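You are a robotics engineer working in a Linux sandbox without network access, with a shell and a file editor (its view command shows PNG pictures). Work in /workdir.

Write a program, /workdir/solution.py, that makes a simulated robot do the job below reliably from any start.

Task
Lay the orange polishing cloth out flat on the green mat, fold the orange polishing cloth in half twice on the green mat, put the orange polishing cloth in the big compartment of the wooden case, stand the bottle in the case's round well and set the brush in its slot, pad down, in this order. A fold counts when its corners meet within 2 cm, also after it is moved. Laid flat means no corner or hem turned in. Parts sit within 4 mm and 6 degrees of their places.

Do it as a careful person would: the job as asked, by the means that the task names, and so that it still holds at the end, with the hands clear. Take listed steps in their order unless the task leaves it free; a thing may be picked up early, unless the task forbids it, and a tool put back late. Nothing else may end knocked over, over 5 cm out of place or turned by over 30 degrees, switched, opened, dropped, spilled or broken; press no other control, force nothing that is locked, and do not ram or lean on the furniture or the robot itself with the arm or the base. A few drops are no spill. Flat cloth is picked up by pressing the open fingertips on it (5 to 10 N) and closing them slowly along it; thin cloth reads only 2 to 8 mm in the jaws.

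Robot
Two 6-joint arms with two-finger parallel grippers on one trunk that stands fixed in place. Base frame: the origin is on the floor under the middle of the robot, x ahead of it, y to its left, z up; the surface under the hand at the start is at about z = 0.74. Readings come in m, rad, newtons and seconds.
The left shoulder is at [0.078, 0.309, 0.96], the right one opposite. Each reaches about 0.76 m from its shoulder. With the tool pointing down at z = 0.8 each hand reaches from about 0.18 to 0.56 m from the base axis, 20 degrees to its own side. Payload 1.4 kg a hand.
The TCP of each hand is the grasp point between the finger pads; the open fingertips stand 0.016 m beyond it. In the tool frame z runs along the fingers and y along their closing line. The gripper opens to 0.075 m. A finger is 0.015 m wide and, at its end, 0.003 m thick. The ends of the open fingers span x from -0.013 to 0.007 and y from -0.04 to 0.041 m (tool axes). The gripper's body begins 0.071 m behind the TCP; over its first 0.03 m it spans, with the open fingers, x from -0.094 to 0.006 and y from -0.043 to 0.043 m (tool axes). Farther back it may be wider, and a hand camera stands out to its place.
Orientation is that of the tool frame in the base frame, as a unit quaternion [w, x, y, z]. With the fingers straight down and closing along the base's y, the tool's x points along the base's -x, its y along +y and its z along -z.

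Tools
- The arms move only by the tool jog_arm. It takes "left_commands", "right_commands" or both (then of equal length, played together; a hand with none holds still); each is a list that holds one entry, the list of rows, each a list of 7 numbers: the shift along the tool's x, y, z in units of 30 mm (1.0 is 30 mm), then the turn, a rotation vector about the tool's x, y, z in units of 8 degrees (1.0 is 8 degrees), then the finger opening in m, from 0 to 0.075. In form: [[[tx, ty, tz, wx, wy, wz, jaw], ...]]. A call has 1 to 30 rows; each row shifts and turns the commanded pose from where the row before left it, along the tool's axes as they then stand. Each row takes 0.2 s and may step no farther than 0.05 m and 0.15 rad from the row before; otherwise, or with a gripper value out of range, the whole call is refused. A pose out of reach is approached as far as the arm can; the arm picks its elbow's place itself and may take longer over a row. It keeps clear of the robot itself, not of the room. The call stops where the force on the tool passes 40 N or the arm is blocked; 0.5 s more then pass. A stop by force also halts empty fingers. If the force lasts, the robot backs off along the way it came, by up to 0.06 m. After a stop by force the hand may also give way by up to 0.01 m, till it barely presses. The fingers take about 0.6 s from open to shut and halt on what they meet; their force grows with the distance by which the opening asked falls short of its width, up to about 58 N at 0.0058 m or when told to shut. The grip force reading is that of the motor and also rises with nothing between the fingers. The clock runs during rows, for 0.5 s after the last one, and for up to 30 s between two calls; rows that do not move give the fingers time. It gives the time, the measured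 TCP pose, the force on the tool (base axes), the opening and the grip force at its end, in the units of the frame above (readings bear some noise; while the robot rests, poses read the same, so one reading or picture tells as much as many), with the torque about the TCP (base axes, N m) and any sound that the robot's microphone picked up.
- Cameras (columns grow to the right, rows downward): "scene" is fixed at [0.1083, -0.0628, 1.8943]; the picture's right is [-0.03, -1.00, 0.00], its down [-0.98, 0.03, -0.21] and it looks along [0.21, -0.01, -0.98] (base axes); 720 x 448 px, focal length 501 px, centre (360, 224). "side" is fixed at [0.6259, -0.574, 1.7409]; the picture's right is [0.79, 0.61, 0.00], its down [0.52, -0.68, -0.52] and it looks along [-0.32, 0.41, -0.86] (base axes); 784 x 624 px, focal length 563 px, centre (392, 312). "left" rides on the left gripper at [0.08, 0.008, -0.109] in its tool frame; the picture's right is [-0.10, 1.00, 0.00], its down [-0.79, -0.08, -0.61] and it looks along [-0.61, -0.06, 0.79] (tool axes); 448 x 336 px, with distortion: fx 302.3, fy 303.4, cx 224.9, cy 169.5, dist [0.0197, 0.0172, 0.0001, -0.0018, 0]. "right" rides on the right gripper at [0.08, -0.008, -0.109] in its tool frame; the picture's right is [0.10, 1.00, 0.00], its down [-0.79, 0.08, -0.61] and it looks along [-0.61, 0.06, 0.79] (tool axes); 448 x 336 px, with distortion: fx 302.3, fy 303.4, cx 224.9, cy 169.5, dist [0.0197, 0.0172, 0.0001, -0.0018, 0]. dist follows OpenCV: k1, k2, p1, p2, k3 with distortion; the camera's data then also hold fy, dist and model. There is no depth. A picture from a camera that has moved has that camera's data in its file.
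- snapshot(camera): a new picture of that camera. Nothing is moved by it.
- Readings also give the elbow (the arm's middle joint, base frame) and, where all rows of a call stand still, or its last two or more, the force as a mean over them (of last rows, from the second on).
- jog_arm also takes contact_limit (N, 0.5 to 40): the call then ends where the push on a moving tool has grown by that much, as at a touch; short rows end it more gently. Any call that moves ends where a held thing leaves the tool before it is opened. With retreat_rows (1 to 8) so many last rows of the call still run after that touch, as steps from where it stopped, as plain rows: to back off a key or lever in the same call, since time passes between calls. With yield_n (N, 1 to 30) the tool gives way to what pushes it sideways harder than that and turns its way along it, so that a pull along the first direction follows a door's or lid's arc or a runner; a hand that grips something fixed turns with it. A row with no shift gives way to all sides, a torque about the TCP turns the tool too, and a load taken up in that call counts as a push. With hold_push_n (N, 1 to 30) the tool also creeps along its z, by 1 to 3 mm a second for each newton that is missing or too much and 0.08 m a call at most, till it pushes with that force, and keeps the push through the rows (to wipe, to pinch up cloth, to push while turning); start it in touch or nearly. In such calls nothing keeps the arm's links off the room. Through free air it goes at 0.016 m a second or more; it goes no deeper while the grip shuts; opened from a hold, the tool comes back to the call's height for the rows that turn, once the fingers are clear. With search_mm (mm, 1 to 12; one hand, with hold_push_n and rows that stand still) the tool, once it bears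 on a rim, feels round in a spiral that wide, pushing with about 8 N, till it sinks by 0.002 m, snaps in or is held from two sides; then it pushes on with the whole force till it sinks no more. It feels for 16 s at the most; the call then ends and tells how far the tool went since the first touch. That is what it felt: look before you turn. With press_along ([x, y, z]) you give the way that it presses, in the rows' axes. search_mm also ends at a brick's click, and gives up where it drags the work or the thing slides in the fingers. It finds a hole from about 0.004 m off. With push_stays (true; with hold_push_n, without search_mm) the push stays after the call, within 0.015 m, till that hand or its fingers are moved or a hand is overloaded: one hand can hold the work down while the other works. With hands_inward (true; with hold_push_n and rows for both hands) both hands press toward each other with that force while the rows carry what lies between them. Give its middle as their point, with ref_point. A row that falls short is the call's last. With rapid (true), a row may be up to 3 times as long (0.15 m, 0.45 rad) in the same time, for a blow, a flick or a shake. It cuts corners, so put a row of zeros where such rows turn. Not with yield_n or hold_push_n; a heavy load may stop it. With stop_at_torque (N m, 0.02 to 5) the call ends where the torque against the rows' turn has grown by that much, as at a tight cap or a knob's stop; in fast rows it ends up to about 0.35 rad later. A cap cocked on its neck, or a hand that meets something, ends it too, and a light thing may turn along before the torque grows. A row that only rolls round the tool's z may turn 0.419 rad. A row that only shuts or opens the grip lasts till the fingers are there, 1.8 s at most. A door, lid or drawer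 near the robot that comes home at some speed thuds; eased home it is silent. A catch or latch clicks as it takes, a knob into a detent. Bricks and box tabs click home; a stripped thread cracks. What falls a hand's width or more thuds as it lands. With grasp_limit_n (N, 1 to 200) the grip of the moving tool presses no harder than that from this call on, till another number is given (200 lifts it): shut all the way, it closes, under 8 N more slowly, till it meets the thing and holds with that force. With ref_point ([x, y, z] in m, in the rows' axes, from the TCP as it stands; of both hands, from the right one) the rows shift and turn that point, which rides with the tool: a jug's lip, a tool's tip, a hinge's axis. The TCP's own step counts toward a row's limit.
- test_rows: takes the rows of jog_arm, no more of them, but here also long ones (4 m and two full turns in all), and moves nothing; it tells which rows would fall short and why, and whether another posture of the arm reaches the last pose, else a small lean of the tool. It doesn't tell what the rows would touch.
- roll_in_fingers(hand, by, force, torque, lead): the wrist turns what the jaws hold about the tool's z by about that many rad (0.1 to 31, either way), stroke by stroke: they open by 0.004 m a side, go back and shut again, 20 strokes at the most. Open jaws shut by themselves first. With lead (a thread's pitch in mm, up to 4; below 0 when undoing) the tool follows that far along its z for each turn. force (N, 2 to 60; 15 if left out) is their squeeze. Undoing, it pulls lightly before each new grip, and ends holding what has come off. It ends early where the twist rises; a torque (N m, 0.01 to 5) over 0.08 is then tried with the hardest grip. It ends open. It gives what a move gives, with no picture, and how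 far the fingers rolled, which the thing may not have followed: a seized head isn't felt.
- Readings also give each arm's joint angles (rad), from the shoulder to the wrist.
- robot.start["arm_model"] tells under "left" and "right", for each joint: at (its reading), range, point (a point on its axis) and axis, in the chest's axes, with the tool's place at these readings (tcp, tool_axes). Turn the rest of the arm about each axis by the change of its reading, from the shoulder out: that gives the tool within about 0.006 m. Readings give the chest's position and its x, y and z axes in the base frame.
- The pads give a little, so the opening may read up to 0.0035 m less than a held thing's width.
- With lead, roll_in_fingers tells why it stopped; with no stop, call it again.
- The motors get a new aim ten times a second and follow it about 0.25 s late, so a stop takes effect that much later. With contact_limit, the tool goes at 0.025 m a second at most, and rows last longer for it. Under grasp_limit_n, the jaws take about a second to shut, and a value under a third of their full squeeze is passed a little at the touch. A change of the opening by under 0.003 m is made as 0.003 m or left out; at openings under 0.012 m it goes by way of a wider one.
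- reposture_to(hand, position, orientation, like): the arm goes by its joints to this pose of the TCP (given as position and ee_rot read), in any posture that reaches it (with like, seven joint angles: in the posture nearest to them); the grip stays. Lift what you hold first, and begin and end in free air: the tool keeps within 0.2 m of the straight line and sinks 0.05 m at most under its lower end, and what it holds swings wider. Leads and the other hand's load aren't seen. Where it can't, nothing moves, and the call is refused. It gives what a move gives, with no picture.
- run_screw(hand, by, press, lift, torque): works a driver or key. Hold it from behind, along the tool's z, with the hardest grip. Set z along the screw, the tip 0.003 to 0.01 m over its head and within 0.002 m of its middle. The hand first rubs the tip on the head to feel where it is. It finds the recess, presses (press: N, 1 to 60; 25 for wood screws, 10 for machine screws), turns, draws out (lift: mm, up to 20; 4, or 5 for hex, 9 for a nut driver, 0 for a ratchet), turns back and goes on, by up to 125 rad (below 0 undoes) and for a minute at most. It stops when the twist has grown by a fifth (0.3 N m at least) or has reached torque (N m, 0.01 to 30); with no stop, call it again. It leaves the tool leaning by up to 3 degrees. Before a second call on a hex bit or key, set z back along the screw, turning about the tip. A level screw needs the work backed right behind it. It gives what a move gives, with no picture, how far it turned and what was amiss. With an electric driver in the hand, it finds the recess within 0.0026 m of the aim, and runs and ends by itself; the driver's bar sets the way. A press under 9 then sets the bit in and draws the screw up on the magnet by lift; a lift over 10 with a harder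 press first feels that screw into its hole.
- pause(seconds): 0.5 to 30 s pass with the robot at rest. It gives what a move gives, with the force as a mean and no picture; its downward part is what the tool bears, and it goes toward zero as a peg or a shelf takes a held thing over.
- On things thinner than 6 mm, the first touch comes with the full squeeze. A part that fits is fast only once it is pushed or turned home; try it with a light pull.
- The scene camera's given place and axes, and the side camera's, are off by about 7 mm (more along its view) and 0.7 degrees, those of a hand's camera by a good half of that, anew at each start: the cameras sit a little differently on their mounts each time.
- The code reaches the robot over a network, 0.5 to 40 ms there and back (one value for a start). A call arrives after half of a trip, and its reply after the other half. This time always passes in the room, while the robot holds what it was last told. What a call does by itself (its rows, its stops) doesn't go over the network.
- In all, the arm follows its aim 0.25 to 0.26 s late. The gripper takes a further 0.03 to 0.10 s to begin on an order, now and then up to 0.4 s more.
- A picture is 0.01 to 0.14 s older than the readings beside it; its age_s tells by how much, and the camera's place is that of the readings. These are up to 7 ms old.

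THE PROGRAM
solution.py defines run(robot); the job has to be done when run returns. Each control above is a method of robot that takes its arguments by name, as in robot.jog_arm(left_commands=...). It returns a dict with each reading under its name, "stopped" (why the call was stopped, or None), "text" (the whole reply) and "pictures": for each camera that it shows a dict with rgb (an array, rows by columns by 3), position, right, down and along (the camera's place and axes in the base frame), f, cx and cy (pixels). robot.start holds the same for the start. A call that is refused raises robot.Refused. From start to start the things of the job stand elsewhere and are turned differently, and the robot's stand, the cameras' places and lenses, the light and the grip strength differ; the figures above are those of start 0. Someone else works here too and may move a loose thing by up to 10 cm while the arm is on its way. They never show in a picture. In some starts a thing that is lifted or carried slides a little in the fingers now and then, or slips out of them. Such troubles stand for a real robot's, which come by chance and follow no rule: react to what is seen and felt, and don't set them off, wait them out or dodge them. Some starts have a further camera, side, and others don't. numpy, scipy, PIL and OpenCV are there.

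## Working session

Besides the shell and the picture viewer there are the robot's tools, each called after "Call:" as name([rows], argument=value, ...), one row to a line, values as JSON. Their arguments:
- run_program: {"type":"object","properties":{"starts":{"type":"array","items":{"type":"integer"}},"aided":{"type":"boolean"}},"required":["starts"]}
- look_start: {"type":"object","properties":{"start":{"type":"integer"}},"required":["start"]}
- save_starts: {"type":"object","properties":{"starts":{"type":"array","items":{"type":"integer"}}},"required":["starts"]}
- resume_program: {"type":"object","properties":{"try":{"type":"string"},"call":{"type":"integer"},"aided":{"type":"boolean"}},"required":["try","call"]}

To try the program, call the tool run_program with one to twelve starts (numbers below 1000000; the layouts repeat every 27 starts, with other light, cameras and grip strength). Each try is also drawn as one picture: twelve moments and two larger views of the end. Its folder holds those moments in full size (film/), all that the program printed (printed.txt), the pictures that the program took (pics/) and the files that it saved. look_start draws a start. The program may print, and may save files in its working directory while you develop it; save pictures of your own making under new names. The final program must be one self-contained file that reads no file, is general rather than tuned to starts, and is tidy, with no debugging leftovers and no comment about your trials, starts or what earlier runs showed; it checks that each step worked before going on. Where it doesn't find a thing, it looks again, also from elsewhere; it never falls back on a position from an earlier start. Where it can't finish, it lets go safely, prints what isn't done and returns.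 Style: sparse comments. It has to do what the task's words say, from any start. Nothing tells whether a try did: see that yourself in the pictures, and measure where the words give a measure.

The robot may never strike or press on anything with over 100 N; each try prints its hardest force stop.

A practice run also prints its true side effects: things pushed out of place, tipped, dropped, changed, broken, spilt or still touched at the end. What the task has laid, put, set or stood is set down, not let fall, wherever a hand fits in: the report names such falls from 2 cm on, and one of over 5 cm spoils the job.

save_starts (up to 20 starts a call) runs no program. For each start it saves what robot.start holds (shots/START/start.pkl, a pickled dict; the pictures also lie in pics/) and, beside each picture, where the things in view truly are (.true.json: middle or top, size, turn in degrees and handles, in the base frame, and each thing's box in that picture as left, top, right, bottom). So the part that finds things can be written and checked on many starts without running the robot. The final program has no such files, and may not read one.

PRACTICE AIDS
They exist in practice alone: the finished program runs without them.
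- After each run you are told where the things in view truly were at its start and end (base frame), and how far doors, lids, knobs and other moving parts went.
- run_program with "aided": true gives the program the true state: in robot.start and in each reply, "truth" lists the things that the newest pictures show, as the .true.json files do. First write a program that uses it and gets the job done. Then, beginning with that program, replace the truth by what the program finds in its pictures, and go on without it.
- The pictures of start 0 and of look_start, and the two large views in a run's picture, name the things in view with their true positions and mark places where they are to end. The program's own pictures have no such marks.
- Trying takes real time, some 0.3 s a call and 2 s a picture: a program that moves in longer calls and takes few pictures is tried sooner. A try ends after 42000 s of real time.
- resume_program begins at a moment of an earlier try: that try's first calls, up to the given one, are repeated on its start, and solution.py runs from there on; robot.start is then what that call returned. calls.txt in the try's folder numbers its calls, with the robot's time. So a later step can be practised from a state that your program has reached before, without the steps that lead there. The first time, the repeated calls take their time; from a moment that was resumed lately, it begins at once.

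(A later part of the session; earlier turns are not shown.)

```bash
cd /workdir && cat src/g_stow.py src/f_things.py
```

```text
# ---------------------------------------------------------------- stowing the bottle and the brush

def inspect(rig, arm, point, height=0.15):
    """A picture from the hand, taken as steeply over the point as the arm can."""
    for tilt in np.arange(-0.1, 1.0, 0.05):
        R = tool(arm.bearing(point), tilt)
        sight, p = R @ unit([-0.42, 0, 1]), point - R @ arm.lens
        pose = p + sight * (TABLE + height - (p + R @ POINT)[2]) / sight[2], R
        if arm.margin(pose) > 0.1 and clear(rig, pose):
            break
    rig.swing({arm: pose})
    return rig.look(arm)


def vantages(rig):
    """Ever new sets of pictures: from the fixed cameras, then from the hand at several places."""
    for spot in (None, None, (0, 0.3), (0, 0.5), (0.15, 0.55), (0.15, 0.3), None):
        if spot is None:
            rig.park()
            yield rig.overview() + [rig.look(rig.left)]
        else:
            yield [inspect(rig, rig.left, at(rig.mat.point(*spot)), 0.22)]


def locate_case(rig):
    for views in vantages(rig):
        rig.case = find_case(rig, views)
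        if rig.case:
            rig.obstacles = [(rig.case.point(TRAY_CENTRE), np.abs(rig.case.R[:2, :2]) @ TRAY_HALF, 0.035)]
            return views
    raise Failed("the case is not to be seen")


def locate(rig, kind):
    """The thing as the hand's camera shows it from close by."""
    find = find_bottle if kind is Bottle else find_brush
    for views in chain([locate_case(rig)], vantages(rig)):
        found = sorted((t for view in views for t in find(rig, view)), key=lambda t: -t.score - t.faintest)
        for thing in found[:2]:
            tell(rig, 'coarse', thing)  # DEV
            view = inspect(rig, rig.left, thing.p + thing.R[:, 2] * 0.03)
            thing.fit(view, 0.006, 0.06)
            tell(rig, 'close', thing, view)  # DEV
            if thing.shows(view) or thing.fit(view, 0.005, 0.1, 0.005, 0.12).shows(view):
                return thing
    raise Failed("the %s is not to be seen" % kind.name)


def settle(rig, arm, pose, within, **options):
    """Goes to the pose and makes up for what the soft joints leave."""
    if not rig.move({arm: pose}, rest=1, **options):
        return False
    for _ in range(4):
        (p, R), miss = arm.aim, pose[0] - arm.pose[0]
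        if norm(miss * [1, 1, 0.4]) < within or norm(miss) > 0.008:
            break
        rig.move({arm: (p + 0.8 * miss, R)}, rest=1)
    print('     settle', _, np.round((pose[0] - arm.pose[0]) * 1000, 1))  # DEV
    return norm(pose[0] - arm.pose[0]) < 0.005


def holding(thing, hold):
    """The tool's pose for this pose of the thing; `hold` is the tool's pose in the thing's frame."""
    return thing.p + thing.R @ hold[0], thing.R @ hold[1]


def hold_of(thing, pose):
    return thing.R.T @ (pose[0] - thing.p), thing.R.T @ pose[1]


def held(kind, hold, pose):
    R = pose[1] @ hold[1].T
    return kind(pose[0] - R @ hold[0], R)


def raised(pose, height):
    return pose[0] + UP * height, pose[1]


def upright(rig, kind, xy, height):
    yaw = rig.left.bearing(xy) if kind is Bottle else wrap(heading(rig.case.R[:, 0]), np.pi)
    return kind(at(xy, height), rot([0, 0, yaw]))


def berth(rig, kind, height=FLOOR):
    return upright(rig, kind, rig.case.point(WELL if kind is Bottle else SLOT), height)


def route(rig, thing, detour):
    """Poses on the way to the berth; the detour leads low round the case instead of over the cloth."""
    kind, (x, y) = type(thing), rig.case.local(thing.p)
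    if detour and kind is Bottle and (y > 0.135 or x > 0.11):
        stops = [(x, y, 0.022), (0.128, min(y, 0.25), 0.022), (0.128, WELL[1], 0.022), (0.128, WELL[1], 0.046)]
        stops = [upright(rig, kind, rig.case.point(stop[:2]), stop[2]) for stop in stops]
        return stops + [berth(rig, kind, 0.046)]
    return [kind(at(thing.p, 0.06), thing.R), berth(rig, kind, 0.06), berth(rig, kind, 0.046)]


def plan_grasp(rig, thing):
    """A hold, and a route, that the arm can keep from end to end."""
    arm, kind = rig.left, type(thing)
    ahead = way(arm.bearing(thing.p))
    if kind is Bottle:
        side = unit(np.cross(thing.R[:, 2], np.r_[ahead, 0]))
        thing.R = np.c_[np.cross(side, thing.R[:, 2]), side, thing.R[:, 2]]
    elif thing.R[:2, 0] @ ahead < 0:
        thing.R = thing.R @ rot([0, 0, np.pi])
    for detour, most in ((True, 0.75), (False, 1.0)):
        stops = route(rig, thing, detour)
        for tilt in np.arange(0.3, most, 0.05):
            hold = UP * kind.handle, tool(0, tilt)
            if min(arm.margin(holding(t, hold)) for t in [thing, berth(rig, kind), *stops]) > 0.13:
                print('   tilt', tilt, detour)  # DEV
                return hold, detour
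    raise Failed("the %s is out of reach" % kind.name)


def pick(rig, thing, hold):
    """Grips the thing, making sure on the way that it is still there; returns the hold as it came out."""
    arm = rig.left
    for back, go in ((0.075, rig.swing), (0.03, rig.move)):
        p, R = holding(thing, hold)
        go({arm: (p - R[:, 2] * back, R)}, jaw=thing.gap, rest=1)
        view = rig.look(arm)
        if not thing.refound(view, 0.004):
            return None
        tell(rig, 'near', thing, view)  # DEV
    if not settle(rig, arm, holding(thing, hold), 0.0015, speed=0.06):
        return None
    rig.grip([arm], 0, 2, grasp_limit_n=25)
    print('   width', arm.width, arm.grip)  # DEV
    view = rig.look(arm)
    if not (0.026 < arm.width < 0.036 and thing.refound(view, 0.002)):
        return None
    tell(rig, 'gripped', thing, view)  # DEV
    arm.holding = 0.02
    return hold_of(thing, arm.pose)


def review(rig, kind, hold):
    """Looks at the held thing over its berth: corrects the case's pose and returns the hold as it now is."""
    view = rig.look(rig.left)
    tell(rig, 'expected', held(kind, hold, view.tool))  # DEV
    near, far = (held(kind, hold, view.tool).fit(view, 0.001 * k, 0.01 * (kind is Brush), 0.004 * k, 0.03 * k)
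                 for k in (1, 3))
    thing = far if far.score > near.score + 0.08 else near
    tell(rig, 'carried', thing, view)  # DEV
    view.hide(thing.p + thing.bulk @ thing.R.T)
    rig.case.fit(view, 0.003, 0.005)
    tell(rig, 'case', rig.case)  # DEV
    return hold_of(thing, view.tool) if thing.shows(view) and rig.case.score > 0.3 else None


def leaning(goal, shift, height, roll, pitch):
    """The thing over its berth, its toe dipped and shifted towards the nearest walls."""
    R = goal.R @ rot(goal.lean * [0, pitch, 0]) @ rot(goal.lean * [roll, 0, 0])
    toe = goal.p + goal.R @ (goal.toe - goal.play * shift) + UP * (goal.mouth - FLOOR + height)
    return type(goal)(toe - R @ goal.toe, R)


def insert(rig, kind, hold):
    """Dips one edge of the held thing into its berth, sets it against the wall, rights it and lets it down."""
    arm, goal, depth = rig.left, berth(rig, kind), kind.mouth - FLOOR
    above, entered = (-1, 0.003, 1, 1, 0), (0, -0.01, 0, 0, 1.2)
    settle(rig, arm, holding(leaning(goal, *above[:4]), hold), 0.001, speed=0.08)
    slack = (arm.aim[0] - arm.pose[0]) * [1, 1, 0]

    def follow(*path):
        steps = []
        for *stage, push in np.vstack([np.linspace(a, b, 4)[1:] for a, b in zip(path, path[1:])]):
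            p, R = holding(leaning(goal, *stage), hold)
            steps.append((arm.pressing((p + slack * stage[3], R), push, -hold[0] @ hold[1]), 0))
        rig.send({arm: steps + steps[-1:]})
        print('      path', np.round(1000 * (held(kind, hold, arm.pose).p - goal.p), 1), arm.force)  # DEV
        return held(kind, hold, arm.pose).p[2] - goal.p[2]

    return (follow(above, (-1, -0.005, 1, 1, 1.2), (0.75, -0.006, 1, 1, 1.2), (0.65, -0.007, 0, 1, 1.2),
                   (0.5, -0.009, 0, 0.3, 1.2), entered) < depth - 0.004
            and follow(entered, (-0.35, -depth - 0.004, 0, 0, 1.5)) < 0.004)


def withdraw(rig, kind):
    arm = rig.left
    arm.holding = 0.0
    rig.grip([arm], 0.041, 2, grasp_limit_n=200)
    rig.move({arm: raised(arm.pose, 0.03)}, speed=0.08)
    here = tip(arm)
    rig.move({arm: reach(rig, arm, here[:2], 0.13, facing(arm.aim[1]), np.arccos(-arm.aim[1][2, 2]))}, jaw=kind.gap)


def is_stowed(rig, kind):
    view = inspect(rig, rig.left, berth(rig, kind, 0.04).p)
    thing = berth(rig, kind)
    thing.sunk = kind.mouth - FLOOR
    shown = thing.fit(view, 0.004, 0.03 * (kind is Brush)).shows(view)
    tell(rig, 'end', thing, view)  # DEV
    view.hide(thing.p + thing.bulk @ thing.R.T)
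    rig.case.fit(view, 0.004, 0.01)
    tell(rig, 'case', rig.case)  # DEV
    goal = berth(rig, kind)
    print('      off', np.round(1000 * (thing.p - goal.p), 1))  # DEV
    return shown and norm(thing.p - goal.p) < 0.0035 and (kind is Bottle or norm(thing.R[:, 0] - goal.R[:, 0]) < 0.07)


def stow(rig, kind):
    arm = rig.left
    for _ in range(8):
        thing = locate(rig, kind)
        if norm(thing.p - berth(rig, kind).p) < 0.008 and is_stowed(rig, kind):
            return
        hold, detour = plan_grasp(rig, thing)
        try:
            hold = pick(rig, thing, hold)
            if hold:
                stops = route(rig, thing, detour)
                rig.move({arm: [holding(stop, hold) for stop in stops]}, speed=0.13, rest=1)
                say(rig, 'over')  # DEV
                for _ in range(3):
                    seen = review(rig, kind, hold)
                    if seen and insert(rig, kind, seen):
                        break
                    rig.move({arm: holding(berth(rig, kind, 0.046), seen or hold)}, speed=0.08, rest=1)
                else:
                    back = [holding(stop, seen or hold) for stop in stops[::-1] + [thing]]
                    rig.move({arm: back}, speed=0.13, rest=1)
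        except Setback:
            print('SLIPPED')  # DEV
            hold = None
        withdraw(rig, kind)
        if hold and is_stowed(rig, kind):
            say(rig, 'stowed')  # DEV
            return
    raise Failed("the %s would not go into its place" % kind.name)


# ---------------------------------------------------------------- seeing the case, the bottle and the brush

TRAY, FLOOR, FRAME, RIM = 0.005, 0.010, 0.0205, 0.031
WELL, SLOT, BAY = np.array([0.0555, -0.0855]), np.array([-0.0275, -0.0855]), np.array([0.0, 0.03])
TRAY_CENTRE, TRAY_HALF = np.array([0.0, 0.042]), np.array([0.0975, 0.1675])


def circle(radius, z, centre=(0, 0), count=24):
    a = np.linspace(0, 2 * np.pi, count + 1)
    return np.c_[centre[0] + radius * np.cos(a), centre[1] + radius * np.sin(a), np.full(len(a), z)]


def frame(half, z, centre=(0, 0)):
    signs = np.array([(1, 1), (-1, 1), (-1, -1), (1, -1), (1, 1)])
    return np.c_[signs * half + centre, np.full(5, z)]


def segments(line):
    return np.stack([line[:-1], line[1:]], 1)


def turned_to(edges, eye, side):
    """The edges of a level ring whose inner (1) or outer (-1) side faces the eye."""
    return edges[side * cross(edges[:, 1] - edges[:, 0], eye - edges[:, 0]) > 0]


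def silhouette(points, eye):
    hull = ConvexHull(points)
    front = hull.equations @ np.r_[eye, 1] > 0
    face, corner = np.nonzero(front[:, None] & ~front[hull.neighbors])
    return points[np.stack([hull.simplices[face, corner - 1], hull.simplices[face, corner - 2]], 1)]


class Thing:
    """A rigid thing of known shape, whose pose is found by laying its edges on those in pictures."""
    spacing = 0.003

    def __init__(self, p, R=np.eye(3)):
        self.p, self.R = np.array(p, float), R
        self.score = self.faintest = self.cover = self.sunk = 0.0

    def point(self, xy):
        return (self.p + self.R[:, :2] @ xy)[:2]

    def local(self, xy):
        return (np.asarray(xy)[:2] - self.p[:2]) @ self.R[:2, :2]

    def contrast(self, step):
        return np.linalg.norm(step, axis=2)

    def probes(self, view, pixels):
        eye = (view.pos - self.p) @ self.R
        ends = self.edges(eye)
        run = np.r_[0, np.cumsum(np.linalg.norm(ends[:, 1] - ends[:, 0], axis=1))]
        marks = np.arange(self.spacing / 2, run[-1], self.spacing)
        i = np.searchsorted(run, marks) - 1
        along = unit(ends[i, 1] - ends[i, 0])
        P = ends[i, 0] + along * (marks - run[i])[:, None]
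        across = unit(np.cross(along, P - eye)) * np.linalg.norm(P - eye, axis=1, keepdims=True) * pixels / view.K[0, 0]
        weight = np.linalg.norm(np.cross(along, unit(P - eye)), axis=1) * (P[:, 2] >= self.sunk)
        return np.vstack([P + across, P - across]), weight / weight.sum()

    def fit(self, view, shift, turn=0.0, rise=0.0, tilt=0.0):
        """Searches round the present pose, drawing ever closer round the best of many trials."""
        random = np.random.default_rng(0)
        doubt, moved = np.array([shift, shift, rise, tilt, tilt, turn]), np.zeros(6)
        spread = np.diag(doubt)
        for pixels in (2.0,) * 4 + (1.4,) * 3 + (1.0,) * 4:
            trials = np.vstack([np.zeros(6), random.normal(size=(400, 6)) @ spread])
            p, R = self.p + trials[:, :3], Rotation.from_rotvec(trials[:, 3:]).as_matrix() @ self.R
            probes, weight = self.probes(view, pixels)
            seen = view.sample(view.tones(pixels), p[:, None] + probes @ R.transpose(0, 2, 1), np.nan)
            step = self.contrast(seen[:, :len(weight)] - seen[:, len(weight):])
            step = step / (step + 0.25)
            self.cover = np.isfinite(step[0]) @ weight
            cost = 0.004 * (self.cover + 0.01) * (((moved + trials) / (doubt + 1e-9)) ** 2).sum(1)
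            best = np.argsort(cost - np.nan_to_num(step, nan=0.3) @ weight)[:16]
            self.p, self.R, moved = p[best[0]], R[best[0]], moved + trials[best[0]]
            spread = np.linalg.qr(np.vstack([(trials[best] - trials[best[0]]) / 5, 0.3 * spread]))[1]
        shown = np.isfinite(step[best[0]]) & (weight > 0)
        self.score = self.faintest = 0.0
        if weight[shown].sum() > 0.05:
            self.score = np.average(step[best[0], shown], weights=weight[shown])
            self.faintest = np.percentile(np.nan_to_num(step[best[0], weight > 0], nan=0.3), 15)
        return self

    def refound(self, view, shift):
        turn = (0.01 + 5 * shift) * isinstance(self, Brush)
        return self.fit(view, shift, turn).shows(view) or self.fit(view, 0.003, turn, 0.004, 0.04).shows(view)

    def colour(self, view, points):
        """The median colour, as against the table's, at these points."""
        return np.median(view.sample(chroma(view.rgb) - view.wood, (self.p + points @ self.R.T)[None])[0], 0)


class Case(Thing):
    spacing = 0.004

    def contrast(self, step):
        return np.maximum(step @ [-0.6, -0.3, -0.7], 0)

    def edges(self, eye):
        bay, floor = (segments(frame((0.083, 0.083), z, BAY)) for z in (RIM, FLOOR))
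        top, foot = (segments(frame((0.091, 0.121), z)) for z in (RIM, TRAY))
        small = frame((0.083, 0.0275), RIM, (0, WELL[1])), frame((0.049, 0.016), FRAME, SLOT), circle(0.0177, RIM, WELL)
        return np.vstack([bay, turned_to(floor, eye, 1), turned_to(top, eye, 1), turned_to(foot, eye, -1),
                          *map(segments, small)])


class Bottle(Thing):
    name, handle, gap, mouth = "bottle", 0.058, OPEN, RIM
    toe, lean, play = np.array([-0.017, 0, 0]), np.array([0, -0.2, 0]), np.array([0.0032, 0, 0])
    body = np.vstack([circle(r, z) for r, z in ((0.0145, 0), (0.01675, 0.002), (0.01675, 0.0667), (0.0095, 0.0775))])
    cap = np.vstack([circle(0.01025, 0.0775), circle(0.01025, 0.0985)])
    bulk = np.vstack([body, cap])

    def edges(self, eye):
        rings = np.vstack([segments(circle(0.017, z)) for z in (0.0156, 0.0512, 0.059)])
        in_sight = (rings[:, 0, :2] * (eye - rings[:, 0])[:, :2]).sum(1) > 0
        return np.vstack([silhouette(self.body, eye), silhouette(self.cap, eye), rings[in_sight]])

    def shows(self, view):
        band = circle(0.017, 0.055)
        band = band[(band[:, :2] * unit((view.pos - self.p) @ self.R)[:2]).sum(1).argsort()[-7:]]
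        print('      band', self.colour(view, band), '%.2f %.2f' % (self.score, self.faintest))  # DEV
        return self.score > 0.47 and self.colour(view, band)[1] < -0.7


class Brush(Thing):
    name, handle, gap, mouth = "brush", 0.029, 0.05, FRAME
    toe, lean, play = np.array([-0.048, -0.015, 0]), np.array([0.2, -0.2, 0]), np.array([0.006, 0.0035, 0])
    bulk = np.vstack([frame(half, z) for half, z in (
        ((0.048, 0.015), 0), ((0.0465, 0.015), 0.026), ((0.0465, 0.0124), 0.029), ((0.044, 0.01), 0.0302))])

    def edges(self, eye):
        return np.vstack([silhouette(self.bulk, eye), turned_to(segments(frame((0.0475, 0.0143), 0.006)), eye, -1)])

    def shows(self, view):
        red, yellow, light = self.colour(view, np.linspace((-0.04, 0, 0.03), (0.04, 0, 0.03), 9))
        print('      back %.2f %.2f %.2f  %.2f %.2f' % (red, yellow, light, self.score, self.faintest))  # DEV
        return self.score > 0.5 and self.faintest > 0.25 and abs(red - 0.3 * yellow) < 0.12 and yellow > -0.2


def patches(grid, mask, size, rim, count):
    """The likeliest places and yaws of a rectangle that is filled by the mask and stands apart from the rest of it."""
    kernel = Grid((0, 0), int((norm(size) / 2 + rim) / grid.step + 1) * grid.step, grid.step)
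    yaws, scores = np.arange(-np.pi / 2, np.pi / 2, np.pi / 36), []
    for yaw in yaws:
        over = (np.abs(kernel.xy @ rot([0, 0, yaw])[:2, :2]) - np.array(size) / 2).max(-1)
        inner, outer = over < 0, (over > 0) & (over < rim)
        scores.append(cv2.filter2D(mask.astype(np.float32), -1, inner / inner.sum() - outer / outer.sum()))
    best = np.max(scores, 0)
    peaks = np.argwhere((best == ndi.maximum_filter(best, 9)) & (best > 0))
    peaks = sorted(map(tuple, peaks), key=lambda c: -best[c])[:count]
    return [(grid.xy[c], yaws[np.argmax([s[c] for s in scores])], best[c]) for c in peaks]


def plan_view(rig, view, height):
    grid = Grid(rig.mat.point(0, 0.25), 0.52, 0.004)
    return grid, np.moveaxis(view.sample(chroma(view.rgb) - view.wood, grid.points(height), np.nan), -1, 0)


def support(rig, xy):
    """The height at which a thing stands at this place."""
    local = rig.case.local(xy)
    if norm(local - WELL) < 0.006 or (np.abs(local - SLOT) < 0.006).all() or (np.abs(local - BAY) < 0.075).all():
        return FLOOR
    return TRAY if (np.abs(local - TRAY_CENTRE) < TRAY_HALF).all() else 0.0


def find_case(rig, views):
    found = []
    for view in views:
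        grid, (red, yellow, light) = plan_view(rig, view, FRAME)
        felt = (light < -0.55) & (red > -0.4) | (red > 0.15)
        found += [Case(at(xy), rot([0, 0, yaw + flip])).fit(view, 0.005, 0.03) for flip in (0, np.pi)
                  for xy, yaw, fill in patches(grid, felt, (0.182, 0.242), 0.016, 2) if fill > 0.35]
    return max((c for c in found if c.cover > 0.7 and c.score > 0.36), key=lambda c: c.score, default=None)


def find_brush(rig, view):
    grid, (red, yellow, light) = plan_view(rig, view, 0.03)
    even = ndi.morphological_gradient(np.nan_to_num(light), 2) < 0.15
    wood = (np.abs(red - 0.3 * yellow) < 0.1) & (yellow > -0.15) & (light > -0.6)
    return [Brush(at(xy, support(rig, xy)), rot([0, 0, yaw])).fit(view, 0.004, 0.06)
            for xy, yaw, fill in patches(grid, wood * (0.6 + 0.4 * even), (0.094, 0.028), 0.012, 6) if fill > 0.1]


def find_bottle(rig, view):
    grid, (red, yellow, light) = plan_view(rig, view, 0.062)
    blue = np.nan_to_num(np.clip(np.minimum(-red, -yellow) / 0.15 - 1.5, 0, 1.5) * (light > -0.8))
    return [Bottle(at(xy, support(rig, xy))).fit(view, 0.007)
            for xy, _, fill in patches(grid, blue, (0.025, 0.025), 0.012, 4) if fill > 0.15]
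```

```bash
cd /workdir && grep -l "does not agree" runs/*/log.txt; grep -l SLIPPED runs/*/log.txt; ls -d runs/*_start109 runs/*_start117; f=$(grep -l SLIPPED runs/*/log.txt | tail -1); grep -n -B14 -A6 SLIPPED $f | cut -c1-220; grep -n -A48 "    def send" src/a_core.py | cut -d- -f2-; grep -n -A22 "def survey_poses" src/a_core.py | cut -d- -f2-
```

```text
runs/241_start117/log.txt
runs/031_start1/log.txt
runs/241_start109/log.txt
runs/241_start109
runs/241_start117
86-  [500] coarse    bottle err [-0.6 -0.8  0. ] s0.71 tilt 0.0/0 yaw 0.0/252.0 in case [69, 253, 49]
87-  [502] close     bottle err [-0.  -0.3  0. ] s0.60 tilt 0.0/0 yaw 0.1/252.0 in case [69, 253, 49]
88-      band [-0.62  -0.952 -1.487] 0.60 0.39
89-   tilt 0.5999999999999999 True
90-      band [-0.817 -1.067 -1.646] 0.61 0.50
91-  [504] near      bottle err [-0.5  0.3  0. ] s0.61 tilt 0.0/0 yaw 12.6/252.0 in case [69, 253, 49]
92-      band [-0.838 -1.073 -1.671] 0.60 0.48
93-  [506] near      bottle err [-0.7  0.7  0. ] s0.60 tilt 0.0/0 yaw 12.6/252.0 in case [69, 253, 49]
94-     settle 0 [ 1.3  0.5 -0.4]
95-   width 0.032 20.9
96-      band [-0.804 -1.067 -1.597] 0.62 0.30
97-  [509] gripped   bottle err [-0.7 -0.3  0. ] s0.62 tilt 0.0/0 yaw 12.6/251.0 in case [69, 254, 49]
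98-   ! stopped 510 row 6 (left hand): the held thing left the tool; the commanded pose is now the  ['stow', 'move', 'send'] [-0.6, 0.2, 0.7] [1.1, -0.4, -0.1] [0.6174, 0.3801, 0.8221] [0.2764, -0.4109, 0.9784]
99-   ! stopped 511 row 16 (left hand): the held thing left the tool; the commanded pose is now the ['stow', 'move', 'send'] [-0.6, 0.3, 0.0] [0.2, -0.3, -0.1] [0.5553, 0.0822, 0.8442] [0.2764, -0.4108, 0.9784]
100:SLIPPED
101-  [519] coarse    bottle err [ 21.8 -30.9  32. ] s0.47 tilt 0.0/90 yaw 0.0/135.0 in case [249, 98, 17]
102-  [521] close     bottle err [ 17.8 -20.3  32. ] s0.27 tilt 0.0/90 yaw -0.5/135.0 in case [249, 98, 17]
103-      band [-0.151 -0.284  0.051] 0.27 0.06
104-      band [-0.118 -0.226 -0.447] 0.41 0.19
105-  [521] coarse    bottle err [-14.   3.  32.] s0.50 tilt 0.0/90 yaw 0.0/135.0 in case [249, 98, 17]
106-  [523] close     bottle err [-11.7  10.9  32. ] s0.26 tilt 0.0/90 yaw 1.2/135.0 in case [249, 98, 17]
524:    def send(self, plan, **options):
        """Plays lists of (nominal pose, jaw); returns whether all of it was carried out, or very nearly."""
        steps = [{arm: own[min(i, len(own) - 1)] for arm, own in plan.items()}
                 for i in range(max(len(own) for own in plan.values()))]
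        halts = 0
        while steps:
            done, halt = self.jog(steps, **options)
            if halt:
                halts += 1
                short = [float(metres) for metres in re.findall(r"short by ([\d.]+) m", halt)]
                if halts > 6 or "left the tool" not in halt and max(short, default=1) > 0.02:
                    return False
                done = done if short else max(done - 1, 0)
            steps = steps[done:]
        return True

    def move(self, goals, speed=0.2, jaw=None, rest=0, **options):
        """Takes each arm through its list of true poses, all in step, on straight lines."""
        goals = {arm: [poses] if isinstance(poses, tuple) else poses for arm, poses in goals.items()}
        plan = {arm: [] for arm in goals}
        last = {arm: arm.aim for arm in goals}
        for i in range(max(len(poses) for poses in goals.values())):
            ends = {arm: poses[min(i, len(poses) - 1)] for arm, poses in goals.items()}
            count = max(max(norm(ends[a][0] - last[a][0]) / (0.2 * min(speed, 0.21)),
                            norm(rotvec(last[a][1].T @ ends[a][1])) / min(0.125, speed)) for a in goals)
            count = max(1, int(np.ceil(count)))
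            for arm in goals:
                width = arm.jaw if jaw is None else jaw
                plan[arm] += [(arm.nominal(blend(last[arm], ends[arm], (k + 1) / count)), width)
                              for k in range(count)]
            last = ends
        for steps in plan.values():
            steps += steps[-1:] * rest
        return self.send(plan, **options)

    def swing(self, goals, jaw=None, rest=1):
        """Like move, but through free air by the joints, so that no pose on the way is out of reach."""
        spans = {arm: (arm.joints(arm.command)[0], arm.joints(arm.nominal(pose))[0]) for arm, pose in goals.items()}
        count = 1
        for arm, (q0, q1) in spans.items():
            poses = [arm.chain(q0 + (q1 - q0) * t)[0] for t in np.linspace(0, 1, 9)]
            for (p0, R0), (p1, R1) in zip(poses, poses[1:]):
                count = max(count, int(np.ceil(8 * max(norm(p1 - p0) / 0.045, norm(rotvec(R0.T @ R1)) / 0.14))))
        plan = {arm: [] for arm in spans}
        for (arm, (q0, q1)), k in product(spans.items(), range(count + rest)):
            p, R = arm.chain(q0 + (np.clip(q1, LOW + 0.02, HIGH - 0.02) - q0) * min(k + 1, count) / count)[0]
            lift = max(TABLE + 0.045 - p[2] - TIP * R[2, 2], 0)
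            plan[arm].append(((p + lift * UP, R), arm.jaw if jaw is None else jaw))
        return self.send(plan)
608:    def survey_poses(self, arm, count):
        """Well spread poses from which the hand camera sees the edges of the mat."""
        options = []
        for yaw, tilt, lean, far in product(np.linspace(-1.2, 1.2, 9), np.linspace(-0.4, 0.5, 6),
                                            (-0.35, 0, 0.35), (0.33, 0.40, 0.47)):
            R = tool(arm.bearing(self.mat.centre) + yaw, tilt, lean)
            sight = R @ unit([-0.4, 0, 0.9])
            p = at(self.mat.centre) - far * sight - R @ arm.lens
            q, slack = arm.joints((p, R))
            if slack.min() > 0.1 and sight[2] < -0.6 and p[2] > 0.9 and p[0] > 0.24 and p[1] * arm.sign > -0.14:
                options.append((q * [2, 1.5, 1.5, 1, 1.5, 0.7], (p, R)))
        chosen = [min(options, key=lambda o: o[0][5])]
        while len(chosen) < count:
            chosen.append(max(options, key=lambda o: min(norm(o[0] - c[0]) for c in chosen)))
        poses = [pose for _, pose in sorted(chosen, key=lambda o: o[0][5])]
        yaw = -arm.sign * arm.bearing(self.mat.centre)
        first, last = (arm.chain([yaw + 0.35 * s, 0.93, 0.63, 1.44, np.pi / 2 + 0.3 * s, 1.25 * s])[0] for s in (-1, 1))
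        return [first, *poses, last]

    def calibrate(self):
        self.park()
        for aside in (0.75, 1.0, None):
            views = self.overview()
```

```bash
cd /workdir && sed -n '/    def jog/,/    def send/p' src/a_core.py; sed -n '/^class Failed/,/^def must/p' src/a_core.py; sed -n 508,514p runs/241_start109/calls.txt | cut -c1-400; grep -n -B6 -A12 SLIPPED runs/031_start1/log.txt | cut -c1-200; cat runs/241_start117/log.txt; ls runs/241_start117/pics; grep -h "left the tool" runs/*/log.txt | grep -o "\['[a-z_]*'" | sort | uniq -c | sort -rn | head; for f in $(grep -l "stowed" runs/*/log.txt); do echo $(( $(echo $f | sed 's/.*start\([0-9]*\).*/\1/') % 27 )); done | sort -n | uniq -c | tr '\n' ' '
```

```text
    def jog(self, steps, **options):
        """Plays the first steps in one call; returns how many are behind it, and why it ended early if it did."""
        rows, done, after = {arm: [] for arm in steps[0]}, 0, []
        while done < len(steps) and len(after) < 30:
            parts = 1
            for arm, ((p, R), _) in steps[done].items():
                p0, R0 = arm.command
                length = max(norm(p - p0) / 0.048, norm(rotvec(R0.T @ R)) / 0.145)
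                parts = max(parts, np.ceil(length / (3 if options.get("rapid") else 1)))
            for arm, (pose, arm.jaw) in steps[done].items():
                (p0, R0), (p, R) = arm.command, blend(arm.command, pose, 1 / parts)
                row = np.r_[R0.T @ (p - p0) / 0.03, np.degrees(rotvec(R0.T @ R)) / 8]
                rows[arm].append([*np.where(np.abs(row) < 1e-6, 0, row).tolist(), float(arm.jaw)])
                arm.command = p, R
            done += parts == 1
            after.append((done, {arm: arm.command for arm in rows}))
        reply = self.robot.jog_arm(**{arm.side + "_commands": [rows[arm]] for arm in rows}, **options)
        halt = reply["stopped"] or "".join(re.findall(r".*out of reach.*", reply["text"]))
        if halt:
            row = re.search(r"row (\d+)", halt)
            done, poses = after[min(int(row.group(1)), len(after)) - 1 if row else -1]
            for arm in rows:
                arm.read(reply)
                arm.command = arm.reading if reply["stopped"] or arm.side + " hand" in halt else poses[arm]
                arm.astray = True
        self.read(reply)
        return done, halt

    def send(self, plan, **options):
class Failed(Exception):
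    pass


class Setback(Failed):
    """A step went wrong in a way that another try may mend."""


def must(done, what="a move was cut short"):
508 875.3 s jog_arm
509 875.3 s snapshot
510 877.6 s jog_arm
511 882.4 s jog_arm
512 883.5 s jog_arm
513 884.5 s jog_arm
514 885.2 s jog_arm
178-      back 0.02 -0.03 0.11  0.53 0.26
179-     settle 0 [-0.5  0.4 -0.7]
180-   width 0.0296 22.0
181-  [207] gripped   brush  err [-5.1  1.4  0. ] s0.52 tilt 0.0/0 yaw 8.4/8.0 in case [31, 175, 20]
182-      back 0.03 0.04 -0.55  0.52 0.27
183-   ! stopped 208 stopped in row 5 (left hand): the held thing left the tool; the commanded pose is now the measured one
184:SLIPPED
185-  [215] coarse    brush  err [1.3 0.8 0. ] s0.74 tilt 0.0/0 yaw -0.0/0.0 in case [29, 177, 20]
186-  [217] close     brush  err [-0.9  2.   0. ] s0.70 tilt 0.0/0 yaw 0.5/0.0 in case [29, 177, 20]
187-      back -0.03 -0.11 0.17  0.70 0.67
188-   tilt 0.3 True
189-  [219] near      brush  err [-0.4  2.6  0. ] s0.65 tilt 0.0/0 yaw 0.5/0.0 in case [29, 177, 20]
190-      back -0.01 -0.06 0.06  0.65 0.31
191-  [221] near      brush  err [-4.  2.  0.] s0.60 tilt 0.0/0 yaw 0.1/0.0 in case [29, 177, 20]
192-      back 0.03 0.05 -0.36  0.60 0.37
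193-     settle 1 [-0.4  0.2 -0.8]
194-   width 0.0296 22.8
195-  [225] gripped   brush  err [-5.1  3.1  0. ] s0.54 tilt 0.0/0 yaw 0.4/0.0 in case [30, 176, 20]
196-      back 0.02 0.04 -0.59  0.54 0.30
EXC <run_path>.Failed: the left hand's camera does not agree with the mat [('main', 2385)]
000_left.json
000_left.png
000_right.json
000_right.png
000_scene.json
000_scene.png
000_side.json
000_side.png
002_scene.json
002_scene.png
003_side.json
003_side.png
005_left.json
005_left.png
008_left.json
008_left.png
010_left.json
010_left.png
012_left.json
012_left.png
014_left.json
014_left.png
017_left.json
017_left.png
019_left.json
019_left.png
021_left.json
021_left.png
023_left.json
023_left.png
026_left.json
026_left.png
029_left.json
029_left.png
031_left.json
031_left.png
033_left.json
033_left.png
036_left.json
036_left.png
038_left.json
038_left.png
040_left.json
040_left.png
043_left.json
043_left.png
045_left.json
045_left.png
047_left.json
047_left.png
049_left.json
049_left.png
052_left.json
052_left.png
054_left.json
054_left.png
056_left.json
056_left.png
059_left.json
059_left.png
061_left.json
061_left.png
     45 ['pinch'
      6 ['carry'
      4 ['slow_pinch'
      2 ['take'
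      2 ['stow'
      1 ['squeeze'
      1 ['main'
      1 ['gath'
      1 ['advance'
      7 0       3 1       5 2       4 3       3 4       5 5       4 6       1 7       4 8       2 10       2 12       3 14       2 16       1 20       7 21       1 23       1 26 
```

```bash
cd /workdir && sed -n '/^class Rig/,/    def jog/p' src/a_core.py; sed -n '/^def mat_edge/,/^def find_mat/p' src/a_core.py; python3 - <<'E'
import glob,cv2,numpy as np
fs=['runs/241_start117/pics/002_scene.png','runs/241_start117/pics/003_side.png']+sorted(glob.glob('runs/241_start117/pics/*_left.png'))[1:14]
ims=[cv2.resize(cv2.imread(f),(360,270)) for f in fs]
cv2.imwrite('view/t.png',np.vstack([np.hstack(ims[i:i+5]) for i in (0,5,10)]))
E
```

```text
class Rig:
    """Both arms and all cameras, in the frame that the mat defines."""

    def __init__(self, robot):
        self.robot = robot
        self.left, self.right = self.arms = [Arm(side, robot.start) for side in ("left", "right")]
        self.fixed = {name: None for name in ("scene", "side") if name in robot.start["pictures"]}
        self.mat = self.edge = self.case = None
        self.wood = {}
        self.obstacles = []
        self.curl = 0.003

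    def other(self, arm):
        return self.left if arm is self.right else self.right

    def read(self, reply):
        for arm in self.arms:
            arm.read(reply)
        for arm in self.arms:
            if arm.holding and arm.width < arm.holding:
                arm.holding = 0.0
                raise Setback("the %s hand lost its hold" % arm.side)

    def jog(self, steps, **options):
def mat_edge(view):
    """Sub-pixel points where the mat meets the bare table."""
    green, light, mask = greenness(view.rgb)
    mask = cv2.morphologyEx(mask.astype(np.uint8), cv2.MORPH_OPEN, np.ones((3, 3), np.uint8))
    steps = np.arange(-5, 5.01, 0.5)
    found = [np.zeros((0, 2))]
    for c in cv2.findContours(mask, cv2.RETR_EXTERNAL, cv2.CHAIN_APPROX_NONE)[0]:
        if cv2.contourArea(c) < 300:
            continue
        c = c[:, 0].astype(float)
        t = unit(np.roll(c, -4, 0) - np.roll(c, 4, 0))
        out = np.c_[-t[:, 1], t[:, 0]]
        P = c[:, None] + out[:, None] * steps[:, None]
        G, L = (ndi.map_coordinates(a, [P[..., 1], P[..., 0]], order=1) for a in (green, light))
        good = (G[:, 0] > 0.05) & (G[:, -1] < -0.04) & (G[:, -1] > -0.19) & (L.min(1) > 0.65 * L[:, 0])
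        D = G * L
        f = (D - D[:, -1:]) / (D[:, :1] - D[:, -1:] + 1e-6)
        i, n = np.maximum(np.argmax(f < 0.5, 1), 1), np.arange(len(c))
        k = steps[i - 1] + 0.5 * (f[n, i - 1] - 0.5) / (f[n, i - 1] - f[n, i] + 1e-6)
        found.append((c + out * k[:, None])[good][::3])
    return np.vstack(found)


class Mat:
    """The mat is the common reference of all cameras and both arms."""

    def __init__(self, centre, yaw):
        self.centre, self.yaw = np.array(centre, float), yaw
        self.R = rot([0, 0, yaw])

    def point(self, x, y):
        return self.centre + self.R[:2, :2] @ [x, y]

    def local(self, xy):
        return (np.asarray(xy)[..., :2] - self.centre) @ self.R[:2, :2]

    def misfit(self, pos, R, rays):
        """Miss of each ray from the nearest edge, in pixels, and its slope by a twist of the camera."""
        d = rays @ R.T
        P = pos + d * ((TABLE - pos[2]) / np.minimum(d[:, 2], -1e-3))[:, None]
        local = self.local(P)
        over = np.abs(local) - MAT_HALF
        axis, n = np.argmax(over, 1), np.arange(len(P))
        out, along = self.R.T[axis] * np.sign(local[n, axis])[:, None], self.R.T[1 - axis]
        m = np.cross(P - out * over[n, axis][:, None] - pos, along)
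        far = np.linalg.norm(m, axis=1, keepdims=True)
        scale = 302 * np.sign((m * out).sum(1))[:, None]
        return (m * d * scale / far).sum(1), np.c_[np.cross(d, along), np.cross(d, m)] * scale / far

    def table_colour(self, views):
        grid = Grid(self.centre, 0.3, 0.004)
        over = (np.abs(self.local(grid.xy)) - MAT_HALF).max(-1)
        ring = (over > 0.015) & (over < 0.08) & (self.local(grid.xy)[..., 0] > -0.1)
        seen = np.vstack([v.sample(chroma(v.rgb), grid.points(), np.nan)[ring] for v in views])
        seen = seen[np.isfinite(seen[:, 0])]
        return np.median(seen[(seen[:, 0] > 0.08) & (seen[:, 0] < 0.42) & (seen[:, 2] > 4.3)], 0)

    def table_edge(self, views):
        """The x of the table's near edge: where the colour of the bare strip before the mat ends."""
        xs = -MAT_HALF[0] - np.arange(0.012, 0.12, 0.001)
        points = np.array([[at(self.point(x, y)) for y in np.arange(-0.25, 0.2, 0.005)] for x in xs])
        found = []
        for view in views:
            tones = view.sample(chroma(view.rgb), points)
            bare = np.abs(tones[0] - self.table_colour([view])).sum(-1) < 0.5
            found += list(xs[np.argmax(np.abs(tones - tones[0]).sum(-1) > 0.45, 0)][bare])
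        return float(np.median(found))

    def align(self, view):
        """Corrects the pose of a fixed camera."""
        rays = view.rays(mat_edge(view))
        if len(rays) < 30:
            return
        pos, R, x = view.pos, view.R, np.zeros(6)
        sigma = np.repeat([0.012, 0.012], 3)
        for k in range(10):
            r, J = self.misfit(pos + x[:3], rot(x[3:]) @ R, rays)
            Jw = J / (0.3 * (1 + (r / max(0.4, 10 * 0.5 ** k)) ** 2))[:, None]
            x -= np.linalg.solve(J.T @ Jw + np.diag(1 / sigma ** 2), Jw.T @ r + x / sigma ** 2)
        view.pos, view.R = pos + x[:3], rot(x[3:]) @ R


def find_mat(views):
```

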